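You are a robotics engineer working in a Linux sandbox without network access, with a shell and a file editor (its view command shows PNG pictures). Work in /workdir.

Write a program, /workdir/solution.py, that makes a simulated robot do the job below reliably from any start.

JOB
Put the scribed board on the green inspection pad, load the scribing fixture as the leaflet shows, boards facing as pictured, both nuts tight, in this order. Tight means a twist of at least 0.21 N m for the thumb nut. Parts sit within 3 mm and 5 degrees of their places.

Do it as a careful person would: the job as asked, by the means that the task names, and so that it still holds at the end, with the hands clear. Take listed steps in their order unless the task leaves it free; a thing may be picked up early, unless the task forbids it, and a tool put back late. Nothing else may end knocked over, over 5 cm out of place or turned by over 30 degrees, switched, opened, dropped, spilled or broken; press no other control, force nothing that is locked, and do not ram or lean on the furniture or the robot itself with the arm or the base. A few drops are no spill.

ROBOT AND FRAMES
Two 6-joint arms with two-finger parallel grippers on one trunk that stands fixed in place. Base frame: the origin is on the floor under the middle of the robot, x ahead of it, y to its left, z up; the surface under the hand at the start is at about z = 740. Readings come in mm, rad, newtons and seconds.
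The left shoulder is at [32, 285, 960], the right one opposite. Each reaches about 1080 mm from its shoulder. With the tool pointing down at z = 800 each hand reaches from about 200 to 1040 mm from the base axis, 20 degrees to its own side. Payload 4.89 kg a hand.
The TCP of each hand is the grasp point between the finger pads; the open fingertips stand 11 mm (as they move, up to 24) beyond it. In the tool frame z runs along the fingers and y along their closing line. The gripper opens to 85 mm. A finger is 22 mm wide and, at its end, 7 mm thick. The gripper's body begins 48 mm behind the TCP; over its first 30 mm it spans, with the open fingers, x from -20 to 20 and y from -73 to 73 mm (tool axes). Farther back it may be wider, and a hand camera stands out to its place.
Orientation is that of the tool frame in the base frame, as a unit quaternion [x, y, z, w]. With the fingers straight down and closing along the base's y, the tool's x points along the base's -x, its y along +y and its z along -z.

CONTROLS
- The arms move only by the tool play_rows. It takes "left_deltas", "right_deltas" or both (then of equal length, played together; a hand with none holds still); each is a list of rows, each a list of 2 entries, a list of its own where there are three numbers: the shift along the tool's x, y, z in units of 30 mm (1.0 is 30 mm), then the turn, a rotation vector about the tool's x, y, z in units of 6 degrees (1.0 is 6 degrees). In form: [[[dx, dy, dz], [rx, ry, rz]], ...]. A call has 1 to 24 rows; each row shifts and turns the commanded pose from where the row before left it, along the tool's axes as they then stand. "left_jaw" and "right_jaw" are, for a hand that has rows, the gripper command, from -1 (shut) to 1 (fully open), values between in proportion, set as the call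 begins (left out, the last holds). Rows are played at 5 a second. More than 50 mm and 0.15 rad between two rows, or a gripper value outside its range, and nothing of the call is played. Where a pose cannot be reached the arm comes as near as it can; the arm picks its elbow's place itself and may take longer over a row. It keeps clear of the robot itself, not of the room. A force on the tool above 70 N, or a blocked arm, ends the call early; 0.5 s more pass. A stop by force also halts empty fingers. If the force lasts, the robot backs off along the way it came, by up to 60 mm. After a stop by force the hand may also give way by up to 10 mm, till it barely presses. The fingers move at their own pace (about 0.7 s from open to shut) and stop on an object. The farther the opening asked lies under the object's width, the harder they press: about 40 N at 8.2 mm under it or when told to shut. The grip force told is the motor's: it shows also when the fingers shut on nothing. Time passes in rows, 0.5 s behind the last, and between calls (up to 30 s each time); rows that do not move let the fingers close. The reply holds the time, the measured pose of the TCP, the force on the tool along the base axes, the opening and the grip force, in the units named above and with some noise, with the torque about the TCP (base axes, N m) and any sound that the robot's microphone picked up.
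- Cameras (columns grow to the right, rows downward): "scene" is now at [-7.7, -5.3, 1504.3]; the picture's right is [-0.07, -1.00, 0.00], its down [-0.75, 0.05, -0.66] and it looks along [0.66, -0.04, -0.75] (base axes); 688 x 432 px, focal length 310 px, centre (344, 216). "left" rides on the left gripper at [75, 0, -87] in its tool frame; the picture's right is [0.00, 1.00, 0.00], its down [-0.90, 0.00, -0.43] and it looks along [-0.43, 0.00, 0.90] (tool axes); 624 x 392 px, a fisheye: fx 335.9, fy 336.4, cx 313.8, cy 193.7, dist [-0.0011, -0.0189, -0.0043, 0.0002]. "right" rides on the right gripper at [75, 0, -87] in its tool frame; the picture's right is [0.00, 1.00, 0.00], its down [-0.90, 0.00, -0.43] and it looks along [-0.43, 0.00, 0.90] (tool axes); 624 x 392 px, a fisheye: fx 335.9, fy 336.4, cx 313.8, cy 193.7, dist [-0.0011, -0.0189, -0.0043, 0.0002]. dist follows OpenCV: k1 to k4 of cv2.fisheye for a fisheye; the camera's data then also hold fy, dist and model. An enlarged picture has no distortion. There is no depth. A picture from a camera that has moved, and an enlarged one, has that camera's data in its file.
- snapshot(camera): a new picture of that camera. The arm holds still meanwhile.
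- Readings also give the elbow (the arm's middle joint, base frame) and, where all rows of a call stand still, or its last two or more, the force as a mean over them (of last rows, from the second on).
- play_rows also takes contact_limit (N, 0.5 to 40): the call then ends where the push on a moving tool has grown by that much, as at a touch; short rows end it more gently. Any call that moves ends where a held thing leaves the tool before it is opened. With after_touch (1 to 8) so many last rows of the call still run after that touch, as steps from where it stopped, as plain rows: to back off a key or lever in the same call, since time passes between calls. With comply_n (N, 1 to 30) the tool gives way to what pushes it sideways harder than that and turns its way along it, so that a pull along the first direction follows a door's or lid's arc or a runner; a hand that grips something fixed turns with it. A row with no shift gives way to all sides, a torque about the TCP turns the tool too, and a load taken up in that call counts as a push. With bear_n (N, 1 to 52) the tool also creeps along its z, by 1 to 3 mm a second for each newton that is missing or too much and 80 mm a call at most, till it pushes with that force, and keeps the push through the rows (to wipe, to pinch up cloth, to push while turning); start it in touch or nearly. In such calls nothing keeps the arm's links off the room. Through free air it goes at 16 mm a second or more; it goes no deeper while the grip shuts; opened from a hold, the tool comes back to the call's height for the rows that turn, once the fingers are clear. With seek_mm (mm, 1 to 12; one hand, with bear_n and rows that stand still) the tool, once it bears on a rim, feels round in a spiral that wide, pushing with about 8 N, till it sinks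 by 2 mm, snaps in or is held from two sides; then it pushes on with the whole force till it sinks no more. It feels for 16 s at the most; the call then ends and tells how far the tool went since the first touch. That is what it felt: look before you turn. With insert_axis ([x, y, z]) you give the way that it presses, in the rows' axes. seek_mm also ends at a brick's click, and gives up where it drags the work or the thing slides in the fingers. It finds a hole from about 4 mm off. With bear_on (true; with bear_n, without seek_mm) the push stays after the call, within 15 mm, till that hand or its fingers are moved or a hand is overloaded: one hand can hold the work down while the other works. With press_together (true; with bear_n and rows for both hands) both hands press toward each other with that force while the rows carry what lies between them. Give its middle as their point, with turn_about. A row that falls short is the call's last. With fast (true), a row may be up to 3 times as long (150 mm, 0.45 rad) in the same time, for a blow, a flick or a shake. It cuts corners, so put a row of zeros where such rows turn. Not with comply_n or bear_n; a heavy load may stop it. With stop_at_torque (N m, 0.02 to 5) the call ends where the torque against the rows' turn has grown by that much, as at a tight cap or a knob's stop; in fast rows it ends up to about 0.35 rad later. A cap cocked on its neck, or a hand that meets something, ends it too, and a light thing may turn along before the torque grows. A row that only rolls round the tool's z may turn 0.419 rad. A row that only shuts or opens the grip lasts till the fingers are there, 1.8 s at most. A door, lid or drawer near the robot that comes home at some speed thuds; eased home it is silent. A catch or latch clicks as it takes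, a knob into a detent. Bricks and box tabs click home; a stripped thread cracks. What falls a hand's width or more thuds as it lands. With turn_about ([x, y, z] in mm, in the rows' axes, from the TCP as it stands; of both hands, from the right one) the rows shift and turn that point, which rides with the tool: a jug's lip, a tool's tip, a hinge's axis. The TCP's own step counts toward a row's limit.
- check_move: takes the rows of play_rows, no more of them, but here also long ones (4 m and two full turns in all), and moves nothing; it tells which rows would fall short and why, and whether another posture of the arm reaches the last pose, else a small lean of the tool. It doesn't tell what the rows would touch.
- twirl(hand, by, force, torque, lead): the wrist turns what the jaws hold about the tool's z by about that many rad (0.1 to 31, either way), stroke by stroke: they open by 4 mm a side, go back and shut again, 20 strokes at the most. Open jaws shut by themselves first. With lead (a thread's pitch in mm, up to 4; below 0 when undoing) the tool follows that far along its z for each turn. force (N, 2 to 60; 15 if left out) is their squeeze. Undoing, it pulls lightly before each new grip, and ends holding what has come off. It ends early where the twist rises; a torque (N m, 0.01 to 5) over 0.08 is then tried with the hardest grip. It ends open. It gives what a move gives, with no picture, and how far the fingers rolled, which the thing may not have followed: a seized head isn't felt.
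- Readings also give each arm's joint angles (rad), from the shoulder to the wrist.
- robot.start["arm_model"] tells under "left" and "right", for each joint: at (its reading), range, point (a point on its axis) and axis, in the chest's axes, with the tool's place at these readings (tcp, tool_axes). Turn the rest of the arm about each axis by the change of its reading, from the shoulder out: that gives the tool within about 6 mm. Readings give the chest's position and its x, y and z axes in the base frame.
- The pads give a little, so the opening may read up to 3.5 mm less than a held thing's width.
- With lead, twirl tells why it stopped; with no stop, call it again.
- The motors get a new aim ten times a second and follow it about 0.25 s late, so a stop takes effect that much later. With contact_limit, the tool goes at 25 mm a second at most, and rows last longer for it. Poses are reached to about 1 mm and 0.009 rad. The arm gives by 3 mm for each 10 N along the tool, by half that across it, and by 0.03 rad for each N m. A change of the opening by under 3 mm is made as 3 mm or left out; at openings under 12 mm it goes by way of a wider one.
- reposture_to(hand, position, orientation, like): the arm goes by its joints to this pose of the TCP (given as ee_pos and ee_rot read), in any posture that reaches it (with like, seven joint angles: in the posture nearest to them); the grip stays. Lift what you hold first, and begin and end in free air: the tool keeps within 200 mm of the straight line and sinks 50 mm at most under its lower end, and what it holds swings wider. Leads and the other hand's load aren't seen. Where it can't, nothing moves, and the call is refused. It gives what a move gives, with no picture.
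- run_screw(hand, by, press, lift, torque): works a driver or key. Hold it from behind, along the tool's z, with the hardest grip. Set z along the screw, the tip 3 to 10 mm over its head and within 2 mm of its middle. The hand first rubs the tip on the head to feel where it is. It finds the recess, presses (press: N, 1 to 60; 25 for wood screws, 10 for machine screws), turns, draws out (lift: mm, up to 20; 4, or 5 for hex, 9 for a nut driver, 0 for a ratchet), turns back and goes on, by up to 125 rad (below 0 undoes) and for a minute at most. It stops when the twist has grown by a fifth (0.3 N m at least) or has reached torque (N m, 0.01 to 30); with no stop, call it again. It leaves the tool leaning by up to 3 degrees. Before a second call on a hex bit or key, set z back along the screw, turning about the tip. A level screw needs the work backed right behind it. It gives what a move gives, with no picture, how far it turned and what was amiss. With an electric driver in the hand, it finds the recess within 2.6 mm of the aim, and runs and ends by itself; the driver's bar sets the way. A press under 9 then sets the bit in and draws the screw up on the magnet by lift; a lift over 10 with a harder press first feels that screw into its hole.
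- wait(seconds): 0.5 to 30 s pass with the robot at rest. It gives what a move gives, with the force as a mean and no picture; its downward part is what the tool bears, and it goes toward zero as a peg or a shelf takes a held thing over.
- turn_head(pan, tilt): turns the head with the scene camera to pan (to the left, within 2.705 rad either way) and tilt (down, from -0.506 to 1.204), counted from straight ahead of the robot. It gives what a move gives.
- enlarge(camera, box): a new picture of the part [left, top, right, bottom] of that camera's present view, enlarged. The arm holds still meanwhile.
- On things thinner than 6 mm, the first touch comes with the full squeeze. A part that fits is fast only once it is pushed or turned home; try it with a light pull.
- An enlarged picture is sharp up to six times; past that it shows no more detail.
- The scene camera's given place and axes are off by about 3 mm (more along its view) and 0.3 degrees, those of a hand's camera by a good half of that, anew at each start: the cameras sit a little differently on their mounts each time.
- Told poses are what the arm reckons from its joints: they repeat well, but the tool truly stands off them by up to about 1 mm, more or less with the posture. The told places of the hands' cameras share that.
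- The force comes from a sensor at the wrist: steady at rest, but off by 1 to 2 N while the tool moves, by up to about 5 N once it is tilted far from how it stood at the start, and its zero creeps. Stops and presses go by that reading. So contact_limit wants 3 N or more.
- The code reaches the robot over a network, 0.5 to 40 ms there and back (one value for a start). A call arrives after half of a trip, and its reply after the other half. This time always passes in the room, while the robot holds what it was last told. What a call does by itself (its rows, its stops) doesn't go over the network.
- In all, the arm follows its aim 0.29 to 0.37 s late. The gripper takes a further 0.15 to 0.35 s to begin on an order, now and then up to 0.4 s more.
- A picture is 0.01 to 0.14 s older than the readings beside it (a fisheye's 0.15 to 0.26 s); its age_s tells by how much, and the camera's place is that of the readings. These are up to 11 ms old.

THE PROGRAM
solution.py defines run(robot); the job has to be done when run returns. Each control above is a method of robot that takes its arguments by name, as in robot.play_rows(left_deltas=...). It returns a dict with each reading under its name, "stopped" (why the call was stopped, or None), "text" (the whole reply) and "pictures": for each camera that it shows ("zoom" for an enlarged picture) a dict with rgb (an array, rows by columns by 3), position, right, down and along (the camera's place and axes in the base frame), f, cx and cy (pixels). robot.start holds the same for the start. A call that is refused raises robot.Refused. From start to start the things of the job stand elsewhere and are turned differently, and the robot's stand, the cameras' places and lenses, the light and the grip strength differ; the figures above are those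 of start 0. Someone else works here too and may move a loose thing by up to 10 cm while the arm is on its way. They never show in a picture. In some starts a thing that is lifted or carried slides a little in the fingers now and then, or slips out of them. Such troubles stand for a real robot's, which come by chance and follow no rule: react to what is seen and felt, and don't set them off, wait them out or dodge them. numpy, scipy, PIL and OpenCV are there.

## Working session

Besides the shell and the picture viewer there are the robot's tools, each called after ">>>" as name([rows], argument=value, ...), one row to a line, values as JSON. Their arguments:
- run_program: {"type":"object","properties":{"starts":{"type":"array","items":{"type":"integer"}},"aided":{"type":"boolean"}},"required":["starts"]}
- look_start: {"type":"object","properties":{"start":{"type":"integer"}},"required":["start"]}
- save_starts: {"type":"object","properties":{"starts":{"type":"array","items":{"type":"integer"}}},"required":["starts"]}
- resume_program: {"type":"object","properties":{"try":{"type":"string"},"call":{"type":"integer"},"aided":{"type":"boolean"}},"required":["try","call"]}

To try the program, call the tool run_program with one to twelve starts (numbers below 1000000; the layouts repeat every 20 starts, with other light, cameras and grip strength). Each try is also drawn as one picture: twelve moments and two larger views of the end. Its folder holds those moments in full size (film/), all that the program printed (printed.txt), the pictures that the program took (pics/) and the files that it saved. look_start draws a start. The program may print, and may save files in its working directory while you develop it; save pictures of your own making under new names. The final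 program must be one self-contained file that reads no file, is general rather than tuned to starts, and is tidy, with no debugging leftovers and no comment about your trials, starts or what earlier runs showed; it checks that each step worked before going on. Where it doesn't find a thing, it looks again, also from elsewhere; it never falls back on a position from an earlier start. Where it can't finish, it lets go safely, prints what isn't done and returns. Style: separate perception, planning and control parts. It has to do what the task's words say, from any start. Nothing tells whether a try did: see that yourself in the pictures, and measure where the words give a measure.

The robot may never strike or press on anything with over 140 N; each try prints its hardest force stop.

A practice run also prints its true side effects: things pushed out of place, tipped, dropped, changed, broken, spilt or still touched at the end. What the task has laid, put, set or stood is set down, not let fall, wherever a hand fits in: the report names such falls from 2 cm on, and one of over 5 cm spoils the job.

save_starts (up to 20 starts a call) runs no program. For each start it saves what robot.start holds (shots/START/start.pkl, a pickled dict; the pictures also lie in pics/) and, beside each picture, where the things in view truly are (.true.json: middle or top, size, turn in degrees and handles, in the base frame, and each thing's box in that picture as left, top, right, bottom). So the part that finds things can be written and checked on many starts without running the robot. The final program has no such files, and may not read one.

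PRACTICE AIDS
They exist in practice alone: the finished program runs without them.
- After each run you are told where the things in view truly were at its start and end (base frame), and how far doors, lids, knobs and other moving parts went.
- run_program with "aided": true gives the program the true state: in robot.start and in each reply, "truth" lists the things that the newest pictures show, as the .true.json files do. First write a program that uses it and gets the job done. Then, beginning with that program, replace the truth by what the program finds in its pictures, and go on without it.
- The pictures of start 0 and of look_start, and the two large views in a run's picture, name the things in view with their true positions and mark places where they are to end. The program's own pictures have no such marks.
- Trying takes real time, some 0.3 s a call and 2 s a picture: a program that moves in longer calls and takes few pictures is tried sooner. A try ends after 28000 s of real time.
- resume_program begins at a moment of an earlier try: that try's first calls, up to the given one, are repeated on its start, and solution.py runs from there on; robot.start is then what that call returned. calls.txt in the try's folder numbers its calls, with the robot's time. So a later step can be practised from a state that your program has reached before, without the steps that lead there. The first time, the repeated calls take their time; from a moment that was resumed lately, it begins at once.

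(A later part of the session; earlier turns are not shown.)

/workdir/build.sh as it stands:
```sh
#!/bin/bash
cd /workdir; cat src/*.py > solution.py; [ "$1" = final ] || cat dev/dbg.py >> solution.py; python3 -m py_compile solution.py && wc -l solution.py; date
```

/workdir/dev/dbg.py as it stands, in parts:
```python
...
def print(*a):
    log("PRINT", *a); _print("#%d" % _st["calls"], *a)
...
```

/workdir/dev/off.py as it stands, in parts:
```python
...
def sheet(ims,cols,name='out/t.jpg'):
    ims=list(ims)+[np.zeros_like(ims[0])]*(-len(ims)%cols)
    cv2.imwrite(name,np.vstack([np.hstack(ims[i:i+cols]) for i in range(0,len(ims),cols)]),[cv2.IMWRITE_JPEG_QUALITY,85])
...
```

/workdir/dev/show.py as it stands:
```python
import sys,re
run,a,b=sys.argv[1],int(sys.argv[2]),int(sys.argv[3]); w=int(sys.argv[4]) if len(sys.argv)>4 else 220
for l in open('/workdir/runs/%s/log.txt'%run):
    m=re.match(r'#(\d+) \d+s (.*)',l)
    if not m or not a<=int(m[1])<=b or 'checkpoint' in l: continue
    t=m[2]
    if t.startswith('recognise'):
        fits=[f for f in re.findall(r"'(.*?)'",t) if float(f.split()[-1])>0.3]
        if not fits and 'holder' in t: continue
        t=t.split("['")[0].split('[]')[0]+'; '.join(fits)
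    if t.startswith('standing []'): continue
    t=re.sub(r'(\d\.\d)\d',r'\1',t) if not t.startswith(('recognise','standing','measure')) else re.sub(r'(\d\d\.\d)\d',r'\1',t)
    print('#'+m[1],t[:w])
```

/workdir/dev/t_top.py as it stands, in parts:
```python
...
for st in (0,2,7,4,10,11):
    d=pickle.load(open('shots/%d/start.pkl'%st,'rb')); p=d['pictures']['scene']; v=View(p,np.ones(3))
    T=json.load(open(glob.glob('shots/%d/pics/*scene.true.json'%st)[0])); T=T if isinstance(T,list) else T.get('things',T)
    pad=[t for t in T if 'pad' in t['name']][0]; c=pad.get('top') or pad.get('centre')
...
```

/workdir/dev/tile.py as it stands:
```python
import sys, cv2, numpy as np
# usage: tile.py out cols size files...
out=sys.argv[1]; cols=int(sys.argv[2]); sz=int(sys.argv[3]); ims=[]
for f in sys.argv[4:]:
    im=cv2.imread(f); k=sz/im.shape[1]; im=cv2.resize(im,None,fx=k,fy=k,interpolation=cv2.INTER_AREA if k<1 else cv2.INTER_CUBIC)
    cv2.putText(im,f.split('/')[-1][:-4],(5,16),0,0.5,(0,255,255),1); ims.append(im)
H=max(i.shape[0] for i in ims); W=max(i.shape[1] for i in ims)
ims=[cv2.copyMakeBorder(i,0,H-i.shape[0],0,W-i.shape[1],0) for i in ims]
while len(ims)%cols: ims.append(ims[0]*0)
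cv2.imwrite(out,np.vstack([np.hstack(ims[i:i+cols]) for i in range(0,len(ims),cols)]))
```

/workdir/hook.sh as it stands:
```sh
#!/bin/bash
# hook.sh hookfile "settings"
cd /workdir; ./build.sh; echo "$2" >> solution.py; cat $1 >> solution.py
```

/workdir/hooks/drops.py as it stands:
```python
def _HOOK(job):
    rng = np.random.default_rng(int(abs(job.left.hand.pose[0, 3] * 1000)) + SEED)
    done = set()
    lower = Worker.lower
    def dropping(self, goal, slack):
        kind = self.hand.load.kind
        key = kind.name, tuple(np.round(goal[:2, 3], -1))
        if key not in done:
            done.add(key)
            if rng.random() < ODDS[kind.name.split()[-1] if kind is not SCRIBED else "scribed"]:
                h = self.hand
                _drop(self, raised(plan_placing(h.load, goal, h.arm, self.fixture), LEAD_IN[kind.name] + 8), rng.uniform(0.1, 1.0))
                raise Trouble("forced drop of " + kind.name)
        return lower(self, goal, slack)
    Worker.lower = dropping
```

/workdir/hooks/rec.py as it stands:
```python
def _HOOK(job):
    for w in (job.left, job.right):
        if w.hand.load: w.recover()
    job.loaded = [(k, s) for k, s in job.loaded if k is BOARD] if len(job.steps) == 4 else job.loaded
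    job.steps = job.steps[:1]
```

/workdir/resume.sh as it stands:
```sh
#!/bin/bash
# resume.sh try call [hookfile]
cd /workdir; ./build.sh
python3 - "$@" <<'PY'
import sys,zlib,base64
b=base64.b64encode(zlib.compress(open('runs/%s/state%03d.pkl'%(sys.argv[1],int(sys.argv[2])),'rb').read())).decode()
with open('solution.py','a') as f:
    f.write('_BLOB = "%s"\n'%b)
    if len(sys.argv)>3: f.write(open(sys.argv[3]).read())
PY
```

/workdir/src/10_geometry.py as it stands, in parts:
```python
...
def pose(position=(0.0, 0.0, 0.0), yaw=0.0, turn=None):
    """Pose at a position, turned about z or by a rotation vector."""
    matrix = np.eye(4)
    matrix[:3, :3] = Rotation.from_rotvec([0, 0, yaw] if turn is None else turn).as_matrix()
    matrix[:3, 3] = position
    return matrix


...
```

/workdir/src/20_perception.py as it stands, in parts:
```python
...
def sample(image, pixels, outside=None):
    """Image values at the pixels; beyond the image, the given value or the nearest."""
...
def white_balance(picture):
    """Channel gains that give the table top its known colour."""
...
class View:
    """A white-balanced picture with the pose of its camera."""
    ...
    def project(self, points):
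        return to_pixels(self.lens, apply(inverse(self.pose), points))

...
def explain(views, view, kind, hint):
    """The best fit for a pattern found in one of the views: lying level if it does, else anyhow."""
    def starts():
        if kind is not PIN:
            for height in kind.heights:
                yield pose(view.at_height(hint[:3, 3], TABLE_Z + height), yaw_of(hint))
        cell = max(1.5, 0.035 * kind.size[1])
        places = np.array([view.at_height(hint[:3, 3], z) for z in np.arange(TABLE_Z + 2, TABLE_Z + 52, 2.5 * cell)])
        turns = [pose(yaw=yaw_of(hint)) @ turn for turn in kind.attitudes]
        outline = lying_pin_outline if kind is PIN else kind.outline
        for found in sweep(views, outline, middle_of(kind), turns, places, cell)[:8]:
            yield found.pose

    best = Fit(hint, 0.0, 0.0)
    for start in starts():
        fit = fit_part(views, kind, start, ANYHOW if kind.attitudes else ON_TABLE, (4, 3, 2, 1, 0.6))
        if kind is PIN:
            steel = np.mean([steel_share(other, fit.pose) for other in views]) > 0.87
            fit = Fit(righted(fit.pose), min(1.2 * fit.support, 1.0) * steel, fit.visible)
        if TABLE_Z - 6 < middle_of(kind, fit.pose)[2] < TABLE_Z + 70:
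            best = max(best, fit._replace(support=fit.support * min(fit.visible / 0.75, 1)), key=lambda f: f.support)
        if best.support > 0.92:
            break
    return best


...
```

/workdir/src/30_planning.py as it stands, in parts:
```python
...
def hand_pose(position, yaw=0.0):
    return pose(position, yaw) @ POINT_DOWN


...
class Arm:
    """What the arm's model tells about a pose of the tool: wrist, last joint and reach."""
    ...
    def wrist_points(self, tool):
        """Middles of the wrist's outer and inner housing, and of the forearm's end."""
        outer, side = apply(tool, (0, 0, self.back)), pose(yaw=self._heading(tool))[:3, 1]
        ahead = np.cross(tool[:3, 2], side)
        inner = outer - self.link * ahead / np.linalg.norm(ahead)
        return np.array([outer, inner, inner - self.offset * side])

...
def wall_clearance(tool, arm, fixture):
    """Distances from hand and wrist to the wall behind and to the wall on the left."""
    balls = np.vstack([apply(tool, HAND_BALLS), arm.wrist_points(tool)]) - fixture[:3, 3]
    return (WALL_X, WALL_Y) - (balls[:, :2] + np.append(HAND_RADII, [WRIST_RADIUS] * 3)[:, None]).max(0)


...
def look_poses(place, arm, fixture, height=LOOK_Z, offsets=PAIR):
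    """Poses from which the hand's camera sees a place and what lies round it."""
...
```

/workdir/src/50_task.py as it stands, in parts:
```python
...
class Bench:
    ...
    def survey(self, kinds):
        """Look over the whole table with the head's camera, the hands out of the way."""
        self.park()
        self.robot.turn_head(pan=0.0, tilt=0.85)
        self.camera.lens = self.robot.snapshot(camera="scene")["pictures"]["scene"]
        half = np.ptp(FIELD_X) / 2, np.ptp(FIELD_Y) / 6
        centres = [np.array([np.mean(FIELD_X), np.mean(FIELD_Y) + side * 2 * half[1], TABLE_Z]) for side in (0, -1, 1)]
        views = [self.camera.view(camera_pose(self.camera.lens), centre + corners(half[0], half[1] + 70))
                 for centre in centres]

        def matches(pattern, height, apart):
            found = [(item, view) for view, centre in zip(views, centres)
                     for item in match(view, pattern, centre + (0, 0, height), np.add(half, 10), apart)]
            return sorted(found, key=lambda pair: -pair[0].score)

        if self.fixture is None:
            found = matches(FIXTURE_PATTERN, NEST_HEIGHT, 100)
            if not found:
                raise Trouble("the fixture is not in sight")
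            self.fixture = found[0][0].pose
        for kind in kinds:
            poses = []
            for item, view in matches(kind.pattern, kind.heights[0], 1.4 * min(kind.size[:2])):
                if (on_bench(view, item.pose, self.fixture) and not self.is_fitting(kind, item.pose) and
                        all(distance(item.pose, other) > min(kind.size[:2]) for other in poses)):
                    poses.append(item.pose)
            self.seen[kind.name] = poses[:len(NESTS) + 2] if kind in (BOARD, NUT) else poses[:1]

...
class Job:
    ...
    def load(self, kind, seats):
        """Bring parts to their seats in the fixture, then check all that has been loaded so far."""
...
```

```bash
cd /workdir && python3 dev/show.py 025_start7 505 700 170 | grep -v "holder\|recognise nut\|recognise mask\|measure board" | head -40; ./resume.sh 021_start10 443 hooks/rec.py
```

```text
#516 standing ['[663.6 192.6 740.4|-0.0 0.0 180.0] 0.45'] [0.0, 0.0, 0.0, 0.0, 0.45, 0.43, 0.44, 0.4, 0.37, 0.38, 0.41, 0.41, 0.44, 0.44, 0.45, 0.44, 0.44, 0.44, 0.42, 0.42, 0
#516 recognise pin [663. 193.] 120.0 [619.7 127.7 744.1|0.0 86.9 -99.6] 0.79
#516 standing ['[666.4 101.6 789.4|-0.1 0.0 0.0] 0.39', '[664.9 92.8 792.7|-0.0 -0.0 0.0] 0.46', '[656.0 105.7 813.1|-0.0 0.0 -0.0] 0.38', '[663.5 151.5 796.9|0.1 0.0 -0.0] 0.
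#522 recognise pin [623. 149.] 18 [622.8 172.4 744.3|-0.0 88.9 80.4] 0.54
#522 grasp locating pin [622.8 172.4 745.0|-0.0 89.9 80.4] -> [613.2 151.7 762.6|0.1 -0.0 -9.6] dz 17.6 [44.0, 56.0, 1.0] ov 0.8 cpu 1.7
#526 measure pin [623.3 172.0 744.8|-0.0 89.9 81.0] rel [0.20 -0.57 -0.38|-0.6 -0.0 0.0] [0.66, 0.67, 0.66, 0.65, 0.65, 0.65, 0.67, 0.67, 0.67] tool [6.22 21.3 -39.2|-0.2 90.1
#528 feel False [-0.4 -0.3  0.2 ] [ 0.5 -0.9  0.3]
#529 feel True [-0.3  0.1  3.2 ] [ 0.7 -0.6  0.9]
#535 feel True [ 0.9  0.3 14.2] [ 0.7 -1.1  1.1]
#544 standing ['[484.6 -220.5 787.6|0.0 -0.0 -0.0] 0.06', '[510.1 -124.8 787.7|-0.0 0.1 0.0] 0.20', '[521.8 -81.2 787.6|-0.1 0.2 -0.0] 0.79', '[521.8 -81.2 787.5|-0.1 0.2 -0.0
#544 grasp locating pin [521.8 -81.2 787.6|0.0 0.0 -0.0] -> [521.8 -81.2 791.7|0.0 0.0 -10.0] dz 4.1 [10.0, 22.0, 0.0] ov -0.0 cpu 0.3
#548 measure pin [522.2 -81.6 787.6|0.0 -0.0 0.0] rel [0.46 -0.40 0.04|0.0 -0.0 0.0] [0.83] tool [1.19 0.63 -36.0|-0.5 -0.2 9.9] open 22.1
#551 feel False [-0.3 -0.2  0.0] [ 0.6 -1.1  0.2]
#555 measure pin [522.2 -82.4 805.0|-0.0 0.0 -9.8] rel [0.06 -0.70 0.10|-0.0 0.0 0.0] [0.85] tool [0.38 -0.41 -4.11|0.1 -0.1 0.0] open 10.1
#557 measure pin [661.6 192.8 819.9|-0.3 0.3 -0.1] rel [0.06 0.03 -0.49|-0.1 0.0 0.0] [0.88] tool [0.44 -0.38 -4.60|0.0 -0.0 0.0] open 10.1
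#560 feel False [ 0.1 -0.2  0.4] [ 0.5 -1.   0.9]
#562 measure pin [663.0 192.4 797.5|0.2 -0.2 -0.1] rel [0.09 -0.03 0.21|-0.0 0.1 0.0] [0.78] tool [0.54 -0.41 -4.40|0.0 0.0 0.0] open 10.1
#566 measure pin [662.7 192.7 798.2|0.1 0.0 -0.0] rel [-0.05 0.09 -0.13|0.0 0.0 0.0] [0.79] tool [0.11 -0.39 -33.2|-0.2 0.3 0.1] open 20.8
#572 standing ['[484.8 -220.6 788.0|0.0 -0.0 -0.0] 0.06', '[510.4 -125.2 787.9|0.1 0.2 0.0] 0.19', '[521.9 -81.5 788.0|0.0 -0.0 0.0] 0.16'] [0.0, 0.06, 0.19, 0.16]
#572 recognise pin [ 622. -141.] 120.0 [623.1 -98.5 747.5|-0.0 87.1 91.1] 0.94; [702.7 -34.4 773.8|0.0 62.6 -160.8] 0.56
#572 standing ['[603.5 -129.9 802.8|0.1 0.1 0.0] 0.35', '[608.9 -132.8 780.6|-0.0 -0.1 0.0] 0.32', '[603.1 -121.6 804.3|-0.1 -0.1 -0.0] 0.35', '[609.2 -124.2 780.7|-0.1 -0.0 0
#578 recognise pin [ 624. -120.] 18 [620.6 -98.3 744.2|0.0 89.7 89.5] 0.71
#578 grasp locating pin [620.6 -98.3 745.2|0.0 89.7 89.5] -> [620.5 -109.1 765.8|0.0 44.7 89.5] dz 20.6 [10.0, 22.0, 1.0] ov -0.0 cpu 0.4
#582 measure pin [620.1 -98.8 745.2|0.0 89.7 89.4] rel [-0.02 0.51 -0.58|0.1 -0.0 -0.0] [0.98] tool [35.8 1.99 -22.1|0.6 45.1 0.2] open 21.6
#585 feel False [-0.5 -0.3   0.1] [-1.6  0.8  1. ]
#586 feel True [-0.2 -0.4   3.0] [-1.9  1.   1.5]
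#593 feel True [-0.1  0.5 11.3] [ 3.3 -2.   0.8]
#602 standing ['[484.3 -220.6 787.8|0.0 0.0 0.0] 0.07', '[509.9 -124.7 787.8|0.0 -0.0 -0.0] 0.19', '[521.6 -81.5 787.7|0.0 -0.1 -0.0] 0.25', '[613.8 -120.0 783.2|-0.1 0.0 -134
#602 grasp locating pin [613.8 -120.0 784.0|0.0 0.0 -134.0] -> [613.8 -120.0 788.1|0.0 0.0 1.0] dz 4.1 [10.0, 22.0, 0.0] ov -0.0 cpu 0.2
#606 measure pin [614.1 -120.1 783.9|-0.0 0.0 -134.0] rel [-0.16 0.31 -0.04|-0.0 0.0 -0.0] [0.79] tool [0.44 0.40 -36.2|0.2 0.1 -135.0] open 21.6
#611 feel False [-0.0 -0.2 -0.3 ] [ 0.  -1.1  0.5]
#615 measure pin [614.0 -121.0 801.5|-0.0 0.0 1.0] rel [0.04 -1.00 -0.19|-0.0 0.0 -0.0] [0.69, 0.69, 0.69, 0.81] tool [0.14 -0.69 -4.03|0.4 -0.1 0.0] open 10.1
#617 measure pin [766.7 -32.9 820.8|-0.3 0.4 -0.1] rel [0.03 0.20 -0.01|0.0 0.0 -0.0] [0.8] tool [0.17 -0.49 -4.04|0.4 -0.1 0.0] open 10.1
#621 feel False [-0.2 -0.1  1.3] [-0.7 -1.1  3.7]
#623 measure pin [766.6 -33.3 797.6|0.2 -0.2 -0.1] rel [0.04 0.06 -0.17|-0.0 0.0 -0.0] [0.82] tool [0.21 -0.43 -4.21|0.4 -0.0 0.0] open 10.1
#627 measure pin [766.8 -33.1 798.7|0.1 0.1 -0.0] rel [0.09 0.20 0.78|-0.0 0.0 0.0] [0.86] tool [0.92 -0.34 -31.4|0.5 -0.2 0.1] open 20.8
#628 measure pin [766.7 -33.2 798.6|0.1 0.1 -0.0] rel [0.09 0.18 0.64|-0.0 0.0 0.0] [0.86] tool [0.92 -0.36 -31.5|0.5 -0.2 0.1] open 20.8
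#630 measure pin [662.6 192.9 797.5|0.2 0.0 -0.0] rel [-0.13 0.25 -0.80|0.1 -0.0 0.0] [0.9] tool [1.40 0.14 -59.4|0.4 -0.2 -0.4] open 20.8
2088 solution.py
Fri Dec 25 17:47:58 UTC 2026
```

>>> resume_program(try="021_start10", call=443, aided=true)

```text
start 10: the program ran to its end; ended at 742 s after 89 calls; force stops 0; side effects: none; picture: runs/026_start10/film.png
truly, at the start (base frame, mm): scribed board middle [679.0, 30.0, 765.0], turned -90.0 degrees; green inspection pad top [565.0, 30.0, 742.0], turned 90.0 degrees; small copper board middle [722.0, 425.0, 759.0], turned -118.0 degrees; small copper board middle [690.0, 370.0, 759.0], turned 58.0 degrees; small copper board middle [658.0, 315.0, 759.0], turned -123.0 degrees; small copper board middle [660.0, 461.0, 759.0], turned 63.0 degrees; small copper board middle [628.0, 406.0, 759.0], turned -119.0 degrees; small copper board middle [595.0, 351.0, 759.0], turned 57.0 degrees; window mask middle [810.0, -341.0, 755.0], turned 51.0 degrees; locating pin middle [482.0, -154.0, 766.0], turned 93.0 degrees; locating pin middle [484.0, -198.0, 766.0], turned 93.0 degrees; thumb nut middle [554.0, -222.0, 747.0], turned 100.0 degrees; thumb nut middle [520.0, -154.0, 747.0], turned 130.0 degrees; feed plate middle [659.0, 388.0, 749.0], turned -120.0 degrees; pin holder middle [486.0, -225.0, 748.0], turned -87.0 degrees
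truly, at the end (base frame, mm): scribed board middle [565.0, 30.0, 743.0], turned -91.0 degrees; green inspection pad top [565.0, 30.0, 742.0], turned 90.0 degrees; small copper board middle [679.0, -34.0, 765.0], turned -90.0 degrees; small copper board middle [679.0, 94.0, 765.0], turned -90.0 degrees; small copper board middle [751.0, 94.0, 765.0], turned -90.0 degrees; small copper board middle [679.0, 30.0, 765.0], turned -90.0 degrees; small copper board middle [751.0, 30.0, 765.0], turned -90.0 degrees; small copper board middle [751.0, -34.0, 765.0], turned -90.0 degrees; window mask middle [810.0, -341.0, 755.0], turned 51.0 degrees; locating pin middle [663.0, 143.0, 776.0], turned 92.0 degrees; locating pin middle [767.0, -83.0, 776.0], turned 117.0 degrees; thumb nut middle [554.0, -222.0, 747.0], turned 100.0 degrees; thumb nut middle [520.0, -154.0, 747.0], turned 130.0 degrees; pin holder middle [486.0, -225.0, 748.0], turned -87.0 degrees; feed plate middle [659.0, 388.0, 749.0], turned -120.0 degrees
```

```bash
cd /workdir && sed -i 's/min(1.2 \* fit.support, 1.0) \* steel/min(1.35 * fit.support, 1.0) * steel/' src/20_perception.py && ./hook.sh hooks/drops.py "SEED=2; ODDS=dict(scribed=0, board=0, pin=0, mask=1, nut=1)"
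```

```text
2088 solution.py
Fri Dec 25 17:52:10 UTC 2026
```

>>> run_program(starts=[13,2,8,9], aided=true)

```text
start 13: the program ran to its end; ended at 1293 s after 659 calls; force stops 0; side effects: none; picture: runs/027_start13/film.png
truly, at the start (base frame, mm): scribed board middle [679.0, 30.0, 765.0], turned -90.0 degrees; green inspection pad top [565.0, 30.0, 742.0], turned 90.0 degrees; small copper board middle [689.0, 389.0, 759.0], turned -69.0 degrees; small copper board middle [710.0, 328.0, 759.0], turned 107.0 degrees; small copper board middle [730.0, 267.0, 759.0], turned -74.0 degrees; small copper board middle [621.0, 366.0, 759.0], turned 112.0 degrees; small copper board middle [641.0, 305.0, 759.0], turned -70.0 degrees; small copper board middle [662.0, 245.0, 759.0], turned 106.0 degrees; window mask middle [816.0, -341.0, 755.0], turned -174.0 degrees; locating pin middle [528.0, -167.0, 766.0], turned 72.0 degrees; locating pin middle [514.0, -210.0, 766.0], turned 72.0 degrees; thumb nut middle [669.0, -132.0, 747.0], turned 172.0 degrees; thumb nut middle [438.0, -255.0, 747.0], turned -148.0 degrees; pin holder middle [506.0, -236.0, 748.0], turned -108.0 degrees; feed plate middle [676.0, 317.0, 749.0], turned -71.0 degrees; leaflet middle [935.0, 61.0, 873.0], turned -92.0 degrees
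truly, at the end (base frame, mm): scribed board middle [565.0, 29.0, 743.0], turned -90.0 degrees; green inspection pad top [565.0, 30.0, 742.0], turned 90.0 degrees; small copper board middle [751.0, 94.0, 765.0], turned -90.0 degrees; small copper board middle [679.0, -34.0, 765.0], turned -90.0 degrees; small copper board middle [679.0, 94.0, 765.0], turned -90.0 degrees; small copper board middle [751.0, -34.0, 765.0], turned -90.0 degrees; small copper board middle [751.0, 30.0, 765.0], turned -90.0 degrees; small copper board middle [679.0, 30.0, 765.0], turned -90.0 degrees; window mask middle [715.0, 29.0, 780.0], turned -90.0 degrees; locating pin middle [767.0, -83.0, 776.0], turned 74.0 degrees; locating pin middle [663.0, 143.0, 776.0], turned 74.0 degrees; thumb nut middle [715.0, 143.0, 779.0], turned 86.0 degrees; thumb nut middle [715.0, -83.0, 779.0], turned -96.0 degrees; pin holder middle [506.0, -236.0, 748.0], turned -108.0 degrees; feed plate middle [676.0, 317.0, 749.0], turned -71.0 degrees
#366 Trying again: forced drop of window mask
#430 Trying again: forced drop of thumb nut
#507 Trying again: the right hand did not arrive: stopped in row 2 (right hand): the held thing left the tool; the commanded pose is now the measured one
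#531 Trying again: forced drop of thumb nut

start 2: the program ran to its end; ended at 1286 s after 669 calls; force stops 0; side effects: none; picture: runs/027_start2/film.png
truly, at the start (base frame, mm): scribed board middle [679.0, 30.0, 765.0], turned -90.0 degrees; green inspection pad top [565.0, 30.0, 742.0], turned 90.0 degrees; small copper board middle [673.0, 342.0, 759.0], turned -119.0 degrees; small copper board middle [640.0, 287.0, 759.0], turned 57.0 degrees; small copper board middle [607.0, 232.0, 759.0], turned -124.0 degrees; small copper board middle [611.0, 379.0, 759.0], turned 62.0 degrees; small copper board middle [578.0, 324.0, 759.0], turned -120.0 degrees; small copper board middle [545.0, 269.0, 759.0], turned 56.0 degrees; window mask middle [865.0, -351.0, 755.0], turned 123.0 degrees; locating pin middle [607.0, -133.0, 766.0], turned 111.0 degrees; locating pin middle [623.0, -175.0, 766.0], turned 111.0 degrees; thumb nut middle [741.0, -78.0, 761.0], turned -73.0 degrees; thumb nut middle [638.0, -310.0, 747.0], turned 12.0 degrees; pin holder middle [633.0, -200.0, 748.0], turned -69.0 degrees; feed plate middle [609.0, 306.0, 749.0], turned -121.0 degrees; leaflet middle [924.0, 58.0, 873.0], turned -88.0 degrees
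truly, at the end (base frame, mm): scribed board middle [564.0, 30.0, 743.0], turned -90.0 degrees; green inspection pad top [565.0, 30.0, 742.0], turned 90.0 degrees; small copper board middle [679.0, 30.0, 765.0], turned -90.0 degrees; small copper board middle [679.0, 94.0, 765.0], turned -90.0 degrees; small copper board middle [679.0, -34.0, 765.0], turned -90.0 degrees; small copper board middle [751.0, 30.0, 765.0], turned -90.0 degrees; small copper board middle [751.0, -34.0, 765.0], turned -90.0 degrees; small copper board middle [751.0, 94.0, 765.0], turned -90.0 degrees; window mask middle [715.0, 31.0, 780.0], turned -90.0 degrees; locating pin middle [767.0, -83.0, 776.0], turned 110.0 degrees; locating pin middle [663.0, 143.0, 776.0], turned 109.0 degrees; thumb nut middle [715.0, 143.0, 779.0], turned -180.0 degrees; thumb nut middle [715.0, -83.0, 779.0], turned -122.0 degrees; feed plate middle [609.0, 306.0, 749.0], turned -121.0 degrees
#414 Trying again: forced drop of window mask
#495 Trying again: the right hand did not arrive: stopped in row 5 (right hand): the held thing left the tool; the commanded pose is now the measured one
#525 Trying again: forced drop of thumb nut
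#599 Trying again: forced drop of thumb nut

start 8: the program ran to its end; ended at 1269 s after 650 calls; force stops 0; side effects: none; picture: runs/027_start8/film.png
truly, at the start (base frame, mm): scribed board middle [629.0, -20.0, 765.0], turned -90.0 degrees; green inspection pad top [515.0, -20.0, 742.0], turned 90.0 degrees; small copper board middle [658.0, 376.0, 759.0], turned -67.0 degrees; small copper board middle [680.0, 316.0, 759.0], turned 109.0 degrees; small copper board middle [703.0, 256.0, 759.0], turned -72.0 degrees; small copper board middle [590.0, 350.0, 759.0], turned 114.0 degrees; small copper board middle [613.0, 290.0, 759.0], turned -68.0 degrees; small copper board middle [636.0, 230.0, 759.0], turned 108.0 degrees; window mask middle [744.0, -349.0, 755.0], turned 150.0 degrees; locating pin middle [515.0, -239.0, 766.0], turned 90.0 degrees; locating pin middle [515.0, -284.0, 766.0], turned 90.0 degrees; thumb nut middle [645.0, -125.0, 761.0], turned -6.0 degrees; thumb nut middle [451.0, -330.0, 747.0], turned -94.0 degrees; pin holder middle [515.0, -311.0, 748.0], turned -90.0 degrees; feed plate middle [647.0, 303.0, 749.0], turned -69.0 degrees; leaflet middle [878.0, 40.0, 873.0], turned -88.0 degrees
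truly, at the end (base frame, mm): scribed board middle [515.0, -20.0, 743.0], turned -90.0 degrees; green inspection pad top [515.0, -20.0, 742.0], turned 90.0 degrees; small copper board middle [701.0, 44.0, 765.0], turned -90.0 degrees; small copper board middle [701.0, -20.0, 765.0], turned -90.0 degrees; small copper board middle [629.0, -84.0, 765.0], turned -90.0 degrees; small copper board middle [701.0, -84.0, 765.0], turned -90.0 degrees; small copper board middle [629.0, 44.0, 765.0], turned -90.0 degrees; small copper board middle [629.0, -20.0, 765.0], turned -90.0 degrees; window mask middle [665.0, -20.0, 780.0], turned 90.0 degrees; locating pin middle [717.0, -133.0, 776.0], turned 90.0 degrees; locating pin middle [613.0, 93.0, 776.0], turned 91.0 degrees; thumb nut middle [665.0, 93.0, 779.0], turned -47.0 degrees; thumb nut middle [665.0, -133.0, 779.0], turned -158.0 degrees; pin holder middle [515.0, -311.0, 748.0], turned -90.0 degrees; feed plate middle [647.0, 303.0, 749.0], turned -69.0 degrees
#62 Trying again: the thumb nut is no longer where it was
#400 Trying again: forced drop of window mask
#465 Trying again: forced drop of thumb nut
#571 Trying again: forced drop of thumb nut

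start 9: the program ran to its end; ended at 1295 s after 667 calls; force stops 0; side effects: none; picture: runs/027_start9/film.png
truly, at the start (base frame, mm): scribed board middle [629.0, -20.0, 765.0], turned -90.0 degrees; green inspection pad top [515.0, -20.0, 742.0], turned 90.0 degrees; small copper board middle [650.0, 409.0, 759.0], turned -60.0 degrees; small copper board middle [680.0, 352.0, 759.0], turned 116.0 degrees; small copper board middle [710.0, 296.0, 759.0], turned -65.0 degrees; small copper board middle [586.0, 374.0, 759.0], turned 121.0 degrees; small copper board middle [616.0, 318.0, 759.0], turned -61.0 degrees; small copper board middle [647.0, 262.0, 759.0], turned 115.0 degrees; window mask middle [743.0, -425.0, 755.0], turned -102.0 degrees; locating pin middle [583.0, -239.0, 766.0], turned 81.0 degrees; locating pin middle [577.0, -283.0, 766.0], turned 81.0 degrees; thumb nut middle [501.0, -361.0, 747.0], turned 173.0 degrees; thumb nut middle [482.0, -113.0, 747.0], turned -172.0 degrees; pin holder middle [573.0, -310.0, 748.0], turned -99.0 degrees; feed plate middle [648.0, 335.0, 749.0], turned -62.0 degrees; leaflet middle [879.0, -14.0, 873.0], turned -88.0 degrees
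truly, at the end (base frame, mm): scribed board middle [515.0, -21.0, 743.0], turned -90.0 degrees; green inspection pad top [515.0, -20.0, 742.0], turned 90.0 degrees; small copper board middle [701.0, 44.0, 765.0], turned -90.0 degrees; small copper board middle [629.0, -84.0, 765.0], turned -90.0 degrees; small copper board middle [629.0, 44.0, 765.0], turned -90.0 degrees; small copper board middle [701.0, -20.0, 765.0], turned -90.0 degrees; small copper board middle [701.0, -84.0, 765.0], turned -90.0 degrees; small copper board middle [629.0, -20.0, 765.0], turned -90.0 degrees; window mask middle [665.0, -21.0, 780.0], turned -90.0 degrees; locating pin middle [717.0, -133.0, 776.0], turned 81.0 degrees; locating pin middle [613.0, 93.0, 776.0], turned 81.0 degrees; thumb nut middle [665.0, -133.0, 779.0], turned 106.0 degrees; thumb nut middle [665.0, 93.0, 779.0], turned -157.0 degrees; pin holder middle [573.0, -310.0, 748.0], turned -99.0 degrees; feed plate middle [648.0, 335.0, 749.0], turned -62.0 degrees
#166 Trying again: the left hand did not arrive: stopped in row 3 (left hand): the arm was blocked (forearm on something outside); the commanded pose is now the measured one
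#380 Trying again: the right hand did not arrive: out of reach
#402 Trying again: forced drop of window mask
#462 Trying again: forced drop of thumb nut
#598 Trying again: forced drop of thumb nut
```

```bash
cd /workdir && f() { python3 dev/show.py "$@" | grep -v "recognise holder"; echo; }; f 027_start9 150 185 200; f 027_start9 370 400 200; grep -h calib runs/027_start9/log.txt | tail -1
```

```text
#150 measure board [587.0 374.2 777.6|-0.4 -0.1 -148.6] rel [0.15 -0.26 0.41|-0.3 0.0 0.1] [1.0] tool [0.02 0.08 -14.0|-0.5 0.1 -0.1] open 38.0
#153 measure board [701.6 -20.5 781.9|-0.6 -0.2 0.0] rel [0.03 -0.00 -0.10|-0.2 -0.1 -0.0] [1.0] tool [0.05 0.08 -14.1|-0.7 0.0 -0.1] open 38.0
#155 feel False [0.2 0.2 1.4 ] [-0.5 -0.3  0.3]
#157 measure board [701.7 -20.0 765.8|-0.1 -0.2 0.0] rel [0.22 0.07 -0.05|0.0 0.1 0.0] [1.0] tool [0.26 0.15 -14.1|-0.7 0.1 -0.1] open 38.0
#161 measure board [701.7 -20.2 765.5|0.0 -0.1 0.0] rel [0.50 0.06 -0.30|0.0 -0.1 0.0] [1.0] tool [0.34 -0.45 -44.3|-0.6 0.1 -0.1] open 48.8
#166 STOP stopped in row 3 (left hand): the arm was blocked (forearm on something outside); the commanded pose is now the measured one [639.1, 443.4, 910.1] [436.6, -429.9, 1100.7]
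#166 PRINT Trying again: the left hand did not arrive: stopped in row 3 (left hand): the arm was blocked (forearm on something outside); the commanded pose is now the measured one
#172 measure board None rel None [0.0, 0.11] tool None open 84.9
#176 recognise board [649. 409.] 120.0 [650.0 408.6 757.3|-1.4 -1.0 30.6] 1.00; [680.8 351.8 757.0|0.9 -0.2 -153.7] 1.00; [711.5 295.1 757.1|-0.4 -0.7 25.6] 1.00
#176 grasp copper board [650.0 408.6 757.3|0.0 0.0 30.6] -> [650.0 408.6 771.4|0.0 0.0 30.6] dz 14.1 [38.0, 50.0, 0.0] ov -0.0 cpu 0.0
#180 measure board [649.7 408.6 759.8|-0.1 -0.2 30.3] rel [-0.28 0.11 2.53|-0.1 -0.2 -0.3] [1.0] tool [-0.20 -1.23 -33.0|-0.1 -0.0 -0.6] open 49.9
#183 feel False [-0.0  0.0 -0.2] [ 0.1 -0.4  0.1]

#371 measure board [629.8 -20.5 765.4|-0.0 -0.1 0.1] rel [0.41 0.20 -0.17|-0.1 -0.2 0.1] [1.0] tool [0.27 -0.92 -57.9|-0.5 -0.4 0.4] open 85.1
#373 measure board [629.8 -85.0 765.6|-0.0 -0.1 -0.1] rel [0.36 -0.26 0.09|-0.1 -0.2 -0.1] [1.0] tool [0.73 -1.17 -57.3|-0.5 -0.4 0.2] open 85.1
#375 measure board [701.0 43.4 765.5|0.0 -0.2 -0.3] rel [-0.37 0.23 -0.03|-0.0 -0.2 -0.4] [1.0] tool [-0.51 -0.67 -57.9|-0.3 -0.4 -0.0] open 85.1
#377 measure board [701.7 -20.5 765.5|-0.1 -0.1 0.0] rel [0.34 0.16 -0.02|-0.1 -0.2 0.0] [1.0] tool [0.30 -0.75 -57.3|-0.5 -0.4 0.4] open 85.1
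#379 measure board [701.5 -84.8 765.4|0.0 -0.1 -0.0] rel [0.13 -0.04 -0.10|0.0 -0.2 -0.0] [1.0] tool [0.79 -0.75 -56.6|-0.4 -0.4 0.3] open 85.1
#380 PRINT Trying again: the right hand did not arrive: out of reach
#386 measure mask None rel None [0.0, 0.21] tool None open 85.1
#390 recognise mask [ 744. -422.] 120.0 [743.4 -425.9 745.8|-0.2 0.2 -12.2] 1.00
#390 grasp window mask [743.4 -425.9 745.8|0.0 0.0 -12.2] -> [743.4 -425.9 773.0|0.0 0.0 77.8] dz 27.1 [12.0, 24.0, 0.0] ov -0.0 cpu 0.0
#394 measure mask [743.4 -425.4 746.3|0.2 0.0 -12.2] rel [-0.14 0.47 0.44|0.2 0.0 -0.0] [1.0] tool [0.15 0.52 -60.0|0.3 0.0 -89.9] open 23.9
#396 feel False [ 0.1 -0.0  0.1] [-0.3 -0.2  0.5]
#400 measure mask [744.0 -425.5 764.5|0.1 0.1 -12.3] rel [0.72 0.05 0.52|0.2 0.0 0.1] [1.0] tool [0.04 -0.57 -26.8|0.3 -0.0 -89.9] open 14.0

#48 72s calib [15, 15, 15, 14, 14, 15] [0.39 0.77 -4.70|-0.0 0.1 0.2] [665.43 -20.76 763.96|0.0 0.0 0.0] 0.01
```

```bash
cd /workdir && f() { python3 dev/show.py "$@" | grep -v "recognise holder\|recognise mask"; echo; }; f 027_start13 425 560 170 | grep -v "twirl\|feel False" | head -50;  f 027_start2 480 520 170 | grep -v "twirl"; f 027_start8 50 75 170
```

```text
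#428 measure nut [667.6 -135.5 772.2|-0.1 -0.2 -82.3] rel [0.14 -0.39 -0.36|0.1 -0.2 0.0] [0.98] tool [-0.24 -0.47 -14.0|0.1 -0.4 0.0] open 26.9
#430 DROPPED [686.9 -25.1 817.8|-0.1 0.2 -49.5]
#430 PRINT Trying again: forced drop of thumb nut
#436 measure nut None rel None [0.0, 0.0] tool None open 41.6
#436 measure nut None rel None [0.0, 0.0] tool None open 41.6
#436 measure nut None rel None [0.0, 0.0] tool None open 41.6
#442 recognise nut [687. -25.] 120.0 [680.6 -59.2 787.1|-2.9 1.9 -0.5] 0.88
#442 grasp thumb nut [680.6 -59.2 787.1|0.0 0.0 -0.5] -> [680.6 -59.2 800.7|0.0 0.0 -0.5] dz 13.6 [27.6, 39.6, 0.0] ov -0.0 cpu 0.1
#446 measure nut [681.0 -59.1 786.8|0.4 -0.4 -0.5] rel [0.32 0.08 -0.28|0.4 -0.4 0.0] [0.9] tool [-0.34 -0.24 -35.9|0.6 -0.2 -0.0] open 40.0
#452 measure nut [680.8 -59.6 804.4|0.1 -0.5 -0.5] rel [0.17 -0.27 0.05|0.1 -0.5 0.0] [0.86] tool [-0.67 -0.40 -13.5|0.4 -0.3 0.0] open 27.5
#454 measure nut [715.4 142.0 812.9|0.0 -0.2 0.0] rel [-0.09 0.01 -0.36|-0.0 -0.4 0.0] [0.89] tool [-0.76 -0.39 -13.8|0.4 -0.7 0.0] open 27.5
#458 feel True [0.1 0.4 0.4] [ 0.3  1.5 -0.1]
#460 measure nut [715.8 141.5 793.6|0.4 -0.5 -0.4] rel [0.26 -0.28 0.06|0.4 -0.2 0.0] [0.91] tool [-0.50 -0.67 -13.8|0.7 -0.8 0.0] open 27.5
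#462 measure nut [715.6 141.9 792.2|0.4 -0.9 -0.1] rel [0.29 0.48 4.85|0.4 -0.9 -0.0] [0.43, 0.85] tool [-0.39 -0.17 -14.7|1.1 -0.9 -24.0] open 41.6
#462 measure nut [715.5 141.8 792.4|0.2 -0.5 -0.1] rel [0.25 0.46 -0.02|0.2 -0.5 -0.0] [0.86] tool [-0.43 -0.18 -14.5|0.9 -0.5 -24.0] open 41.6
#462 measure nut [715.5 141.8 792.3|0.4 -0.8 -0.1] rel [0.26 0.47 -5.09|0.4 -0.8 -0.0] [0.12, 0.86] tool [-0.42 -0.17 -14.6|1.1 -0.9 -24.1] open 41.6
#467 measure nut [715.0 141.0 790.0|-0.8 0.4 -0.1] rel [-0.29 -0.34 2.61|-0.8 0.4 0.0] [0.85, 0.85] tool [1.81 -0.18 -11.4|-0.5 -0.4 115.4] open 41.3
#467 measure nut [715.0 141.1 790.1|-0.7 0.3 -0.1] rel [-0.25 -0.27 -2.29|-0.7 0.3 -0.0] [0.85, 0.85] tool [1.72 -0.17 -11.3|-0.4 -0.4 115.4] open 41.3
#467 measure nut None rel None [0.12, 0.26] tool None open 41.3
#471 measure nut [715.1 141.0 787.8|-0.3 -0.1 -0.1] rel [-0.13 -0.39 0.46|-0.3 -0.1 0.0] [0.85, 0.84] tool [1.34 -0.90 -12.8|-0.1 0.3 75.1] open 41.3
#471 measure nut [715.1 141.0 787.8|-0.6 -0.2 -0.1] rel [-0.13 -0.40 -4.61|-0.6 -0.2 0.0] [0.1, 0.85] tool [1.35 -0.89 -12.8|-0.4 0.2 75.1] open 41.3
#471 measure nut None rel None [0.3, 0.29] tool None open 41.3
#479 measure nut [715.4 141.5 786.5|-0.3 -0.2 -0.1] rel [0.15 0.10 -0.91|-0.3 -0.2 -0.0] [0.97] tool [0.78 -0.86 -43.8|-0.9 -0.6 33.7] open 51.5
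#481 measure nut None rel None [0.0, 0.0] tool None open 51.5
#481 measure nut None rel None [0.0, 0.0] tool None open 51.5
#481 measure nut None rel None [0.0, 0.0] tool None open 51.5
#487 recognise nut [ 438. -257.] 120.0 [438.2 -256.4 739.4|10.5 -177.0 173.2] 0.85
#493 recognise nut [ 438. -256.] 18 [437.8 -255.9 739.5|-59.3 168.2 -13.8] 0.82
#493 grasp thumb nut [437.8 -255.9 739.5|-59.3 168.2 -13.8] -> [426.5 -245.3 761.5|-1.6 61.1 134.4] dz 22.0 [27.6, 39.6, 1.0] ov -0.0 cpu 1.0
#498 measure nut [437.9 -256.3 739.5|-137.9 115.1 -75.2] rel [0.10 -0.39 -0.06|-0.3 1.3 0.0] [0.81, 0.86] tool [35.2 0.46 -37.7|111.6 -42.2 112.0] open 39.7
#501 feel True [0.0 0.8  2.9 ] [0.2 1.6 0.6]
#507 STOP stopped in row 2 (right hand): the held thing left the tool; the commanded pose is now the measured one [440.1, 400.9, 1100.0] [580.8, -311.9, 785.2]
#507 PRINT Trying again: the right hand did not arrive: stopped in row 2 (right hand): the held thing left the tool; the commanded pose is now the measured one
#513 measure nut None rel None [0.0, 0.0] tool None open 38.4
#513 measure nut None rel None [0.0, 0.0] tool None open 38.4
#513 measure nut None rel None [0.0, 0.0] tool None open 38.4
#519 recognise nut [ 603. -312.] 120.0 [580.0 -312.6 753.9|-1.8 -0.0 0.3] 0.76
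#519 grasp thumb nut [580.0 -312.6 753.9|0.0 0.0 0.3] -> [580.0 -312.6 767.5|0.0 0.0 0.3] dz 13.6 [27.6, 39.6, 0.0] ov -0.0 cpu 0.1
#523 measure nut [580.3 -312.7 754.3|0.2 -0.4 0.3] rel [0.30 -0.05 0.43|0.2 -0.4 0.0] [0.91] tool [0.45 0.24 -35.3|0.3 -0.4 0.0] open 40.3
#529 measure nut [579.8 -313.4 772.4|0.3 -0.7 0.2] rel [-0.35 -0.81 0.30|0.3 -0.7 -0.0] [0.88] tool [-0.30 -0.62 -13.4|0.4 -0.7 -0.0] open 26.9
#531 DROPPED [628.0 -231.4 809.5|0.3 -0.7 0.2]
#531 PRINT Trying again: forced drop of thumb nut
#537 measure nut None rel None [0.0, 0.0] tool None open 41.9
#537 measure nut None rel None [0.0, 0.0] tool None open 41.9
#537 measure nut None rel None [0.0, 0.0] tool None open 41.9
#543 recognise nut [ 628. -232.] 120.0 [595.4 -307.7 741.2|97.4 -150.6 113.8] 0.85
#549 recognise nut [ 595. -308.] 18 [596.4 -307.6 739.5|-35.6 174.9 2.6] 0.81
#549 grasp thumb nut [596.4 -307.6 739.5|-35.6 174.9 2.6] -> [610.6 -307.6 762.2|0.4 58.5 0.8] dz 22.7 [27.6, 39.6, 1.0] ov -0.0 cpu 1.1
#553 measure nut [595.1 -307.7 739.4|-26.7 177.1 8.4] rel [1.15 0.43 0.06|-0.2 0.6 0.0] [0.83, 0.68] tool [33.9 0.28 -39.0|-51.1 109.2 -24.9] open 40.0
#556 feel True [ 0.2 -0.4  3.1] [ 0.5 -3.  -0.5]
#483 recognise nut [ 515. -170.] 18 [515.1 -169.5 754.3|0.2 -0.6 2.8] 0.93
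#483 grasp thumb nut [515.1 -169.5 754.3|0.0 0.0 2.8] -> [515.1 -169.5 768.0|0.0 0.0 -2.2] dz 13.6 [27.6, 39.6, 0.0] ov -0.0 cpu 0.0
#487 measure nut [515.5 -169.5 754.1|0.3 -0.4 2.8] rel [0.35 -0.01 -0.23|0.3 -0.4 -0.0] [0.93] tool [1.28 -1.40 -34.8|0.1 -0.3 4.8] open 40.0
#492 feel False [-0.4 -0.6  -0.0] [1.  0.2 0.5]
#495 STOP stopped in row 5 (right hand): the held thing left the tool; the commanded pose is now the measured one [439.2, 397.4, 1102.7] [515.1, -169.9, 784.9]
#495 PRINT Trying again: the right hand did not arrive: stopped in row 5 (right hand): the held thing left the tool; the commanded pose is now the measured one
#501 measure nut None rel None [0.0, 0.0] tool None open 38.8
#501 measure nut None rel None [0.0, 0.0] tool None open 38.8
#501 measure nut None rel None [0.0, 0.0] tool None open 38.8
#507 recognise nut [ 516. -169.] 120.0 [513.6 -169.6 755.4|-0.2 -6.9 0.8] 0.79
#513 recognise nut [ 515. -170.] 18 [515.6 -169.3 753.4|1.3 -0.9 0.1] 0.75
#513 grasp thumb nut [515.6 -169.3 754.6|0.0 0.0 0.1] -> [515.6 -169.3 768.2|0.0 0.0 15.1] dz 13.6 [27.6, 39.6, 0.0] ov -0.0 cpu 0.1
#517 measure nut [515.2 -168.9 753.7|0.2 -0.0 0.1] rel [-0.40 0.32 -0.83|0.2 -0.0 0.0] [0.87] tool [0.36 0.69 -37.0|-0.1 -0.0 -14.7] open 40.0
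#519 feel False [ 0.3  0.1 -0.0] [0.4 0.2 0.2]

#54 recognise pad [517. -16.] 120.0 [513.5 -19.8 741.6|-0.0 -0.0 0.1] 1.00
#58 recognise nut [644. -20.] 170 [644.5 -125.2 768.4|2.0 2.2 -0.0] 0.79
#58 grasp thumb nut [644.5 -125.2 768.4|0.0 0.0 -0.0] -> [646.8 -124.8 785.4|0.0 30.0 10.0] dz 16.9 [27.6, 39.6, 1.0] ov -0.0 cpu 1.3
#62 measure nut None rel None [0.0, 0.0] tool None open 40.0
#62 PRINT Trying again: the thumb nut is no longer where it was
#72 recognise nut [644. -20.] 170 [614.2 -128.0 768.3|2.3 0.4 -0.1] 0.82
#72 grasp thumb nut [614.2 -128.0 768.3|0.0 0.0 -0.1] -> [614.2 -128.0 781.9|0.0 0.0 -55.1] dz 13.6 [27.6, 39.6, 0.0] ov -0.0 cpu 0.1
```

```bash
cd /workdir && python3 - <<'EOF'
exec(open('/workdir/dev/off.py').read())
d=pickle.load(open('shots/9/start.pkl','rb'))
arm=Arm(d['arm_model']['left'],np.array(d['chest position']))
print(vars(arm)); print(np.round(d['arm_model']['left']['point'],0).tolist())
fx=pose((665.4,-20.8,764))
for p in ((639.1,443.4,910.1),(640,449,910)):
    t=hand_pose(p); print(arm.wrist_points(t), wall_clearance(t,arm,fx))
print([x[:3,3] for x in look_poses(np.array([650,409,760]),arm,fx)])
EOF
grep -h "recognise board" runs/*_start9/log.txt | cut -c1-60 | head -20; python3 dev/tile.py out/t.jpg 2 688 shots/9/pics/*scene.png shots/10/pics/*scene.png
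```

```text
{'base': array([ 60.1, 420. , 960.1]), 'back': np.float64(-242.03095385611869), 'link': np.float64(99.9996435993837), 'offset': np.float64(-134.05186), 'reach': np.float64(817.0105590699015), 'sense': np.float64(1.0), 'limit': np.float64(3.05433), 'zero': np.float64(0.0001620499245037349)}
[[60.0, 420.0, 0.0], [44.0, 283.0, 0.0], [44.0, 283.0, 0.0], [38.0, 416.0, 424.0], [426.0, 370.0, 381.0], [411.0, 244.0, 381.0], [510.0, 232.0, 281.0]]
[[ 639.1   443.4  1152.13]
 [ 542.83  416.36 1152.13]
 [ 506.57  545.41 1152.13]] [296.3    8.79]
[[ 640.    449.   1152.03]
 [ 543.98  421.08 1152.03]
 [ 506.55  549.8  1152.03]] [295.4   4.4]
[array([640., 369., 910.]), array([640., 449., 910.])]
#71 102s recognise board [634. -17.] 120.0 ['[628.85 -20.12 
#107 145s recognise board [623. 323.] 120.0 ['[586.30 374.48
#139 186s recognise board [586. 374.] 120.0 ['[586.15 374.41
#176 240s recognise board [649. 409.] 120.0 ['[650.00 408.68
#205 276s recognise board [681. 352.] 120.0 ['[647.19 261.08
#235 318s recognise board [647. 261.] 120.0 ['[710.25 295.61
#265 359s recognise board [710. 296.] 120.0 ['[710.25 295.74
```

View /workdir/out/t.jpg

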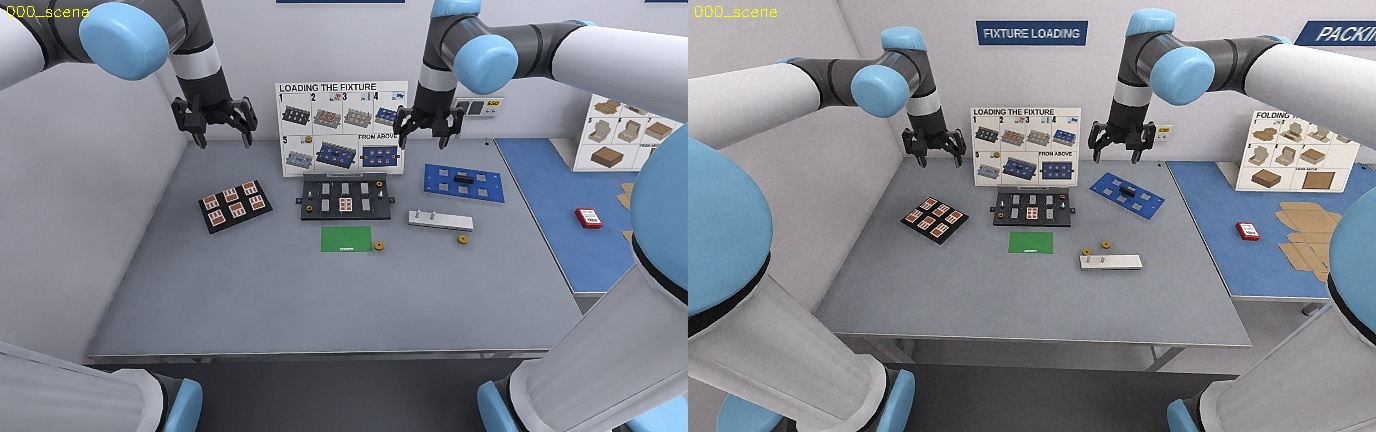

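```bash
cd /workdir && cat > dev/t_wall.py <<'EOF'
exec(open('/workdir/dev/off.py').read())
import json
ims=[]
for s in range(20):
    d=pickle.load(open('shots/%d/start.pkl'%s,'rb')); pic=d['pictures']['scene']; v=View(pic,white_balance(pic))
    tr=json.load(open(glob.glob('shots/%d/pics/*scene.true.json'%s)[0]))
    tr=tr if isinstance(tr,list) else tr.get('things',tr)
    pad=[t for t in tr if 'pad' in t['name']][0]; c=np.array(pad.get('top') or pad.get('centre'))+(150,0,0)
    # back wall plane, unfolded: y from 450..800, z 700..1150
    y,z=np.meshgrid(np.arange(800,450,-2.),np.arange(1150,700,-2.))
    pts=np.stack([np.full(y.shape,c[0]+335),y+c[1],z],-1)
    im=sample(v.rgb,v.project(pts),0); g=im.mean(-1)
    im=np.uint8(np.clip((im-np.median(im))*3+128,0,255))[...,::-1].copy()
    for yy in (610,640,670): cv2.line(im,(int((800-yy)/2),0),(int((800-yy)/2),25),(0,0,255),1); cv2.line(im,(int((800-yy)/2),205),(int((800-yy)/2),225),(0,0,255),1)
    cv2.putText(im,'%d (%d,%d)'%(s,c[0],c[1]),(2,40),0,0.45,(0,255,255),1); ims.append(im)
sheet(ims,7)
EOF
python3 dev/t_wall.py; grep -h "STOP.*forearm" runs/*/log.txt | cut -c1-30,150-220; grep -l "STOP.*forearm" runs/*/log.txt
```

```text
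#222 297s STOP stopped in row 378.1, 853.9] [470.7, -430.6, 1039.6]
#266 364s STOP stopped in row 382.0, 852.7] [470.7, -430.7, 1039.4]
#166 227s STOP stopped in row 43.4, 910.1] [436.6, -429.9, 1100.7]
runs/021_start10/log.txt
runs/027_start9/log.txt
```

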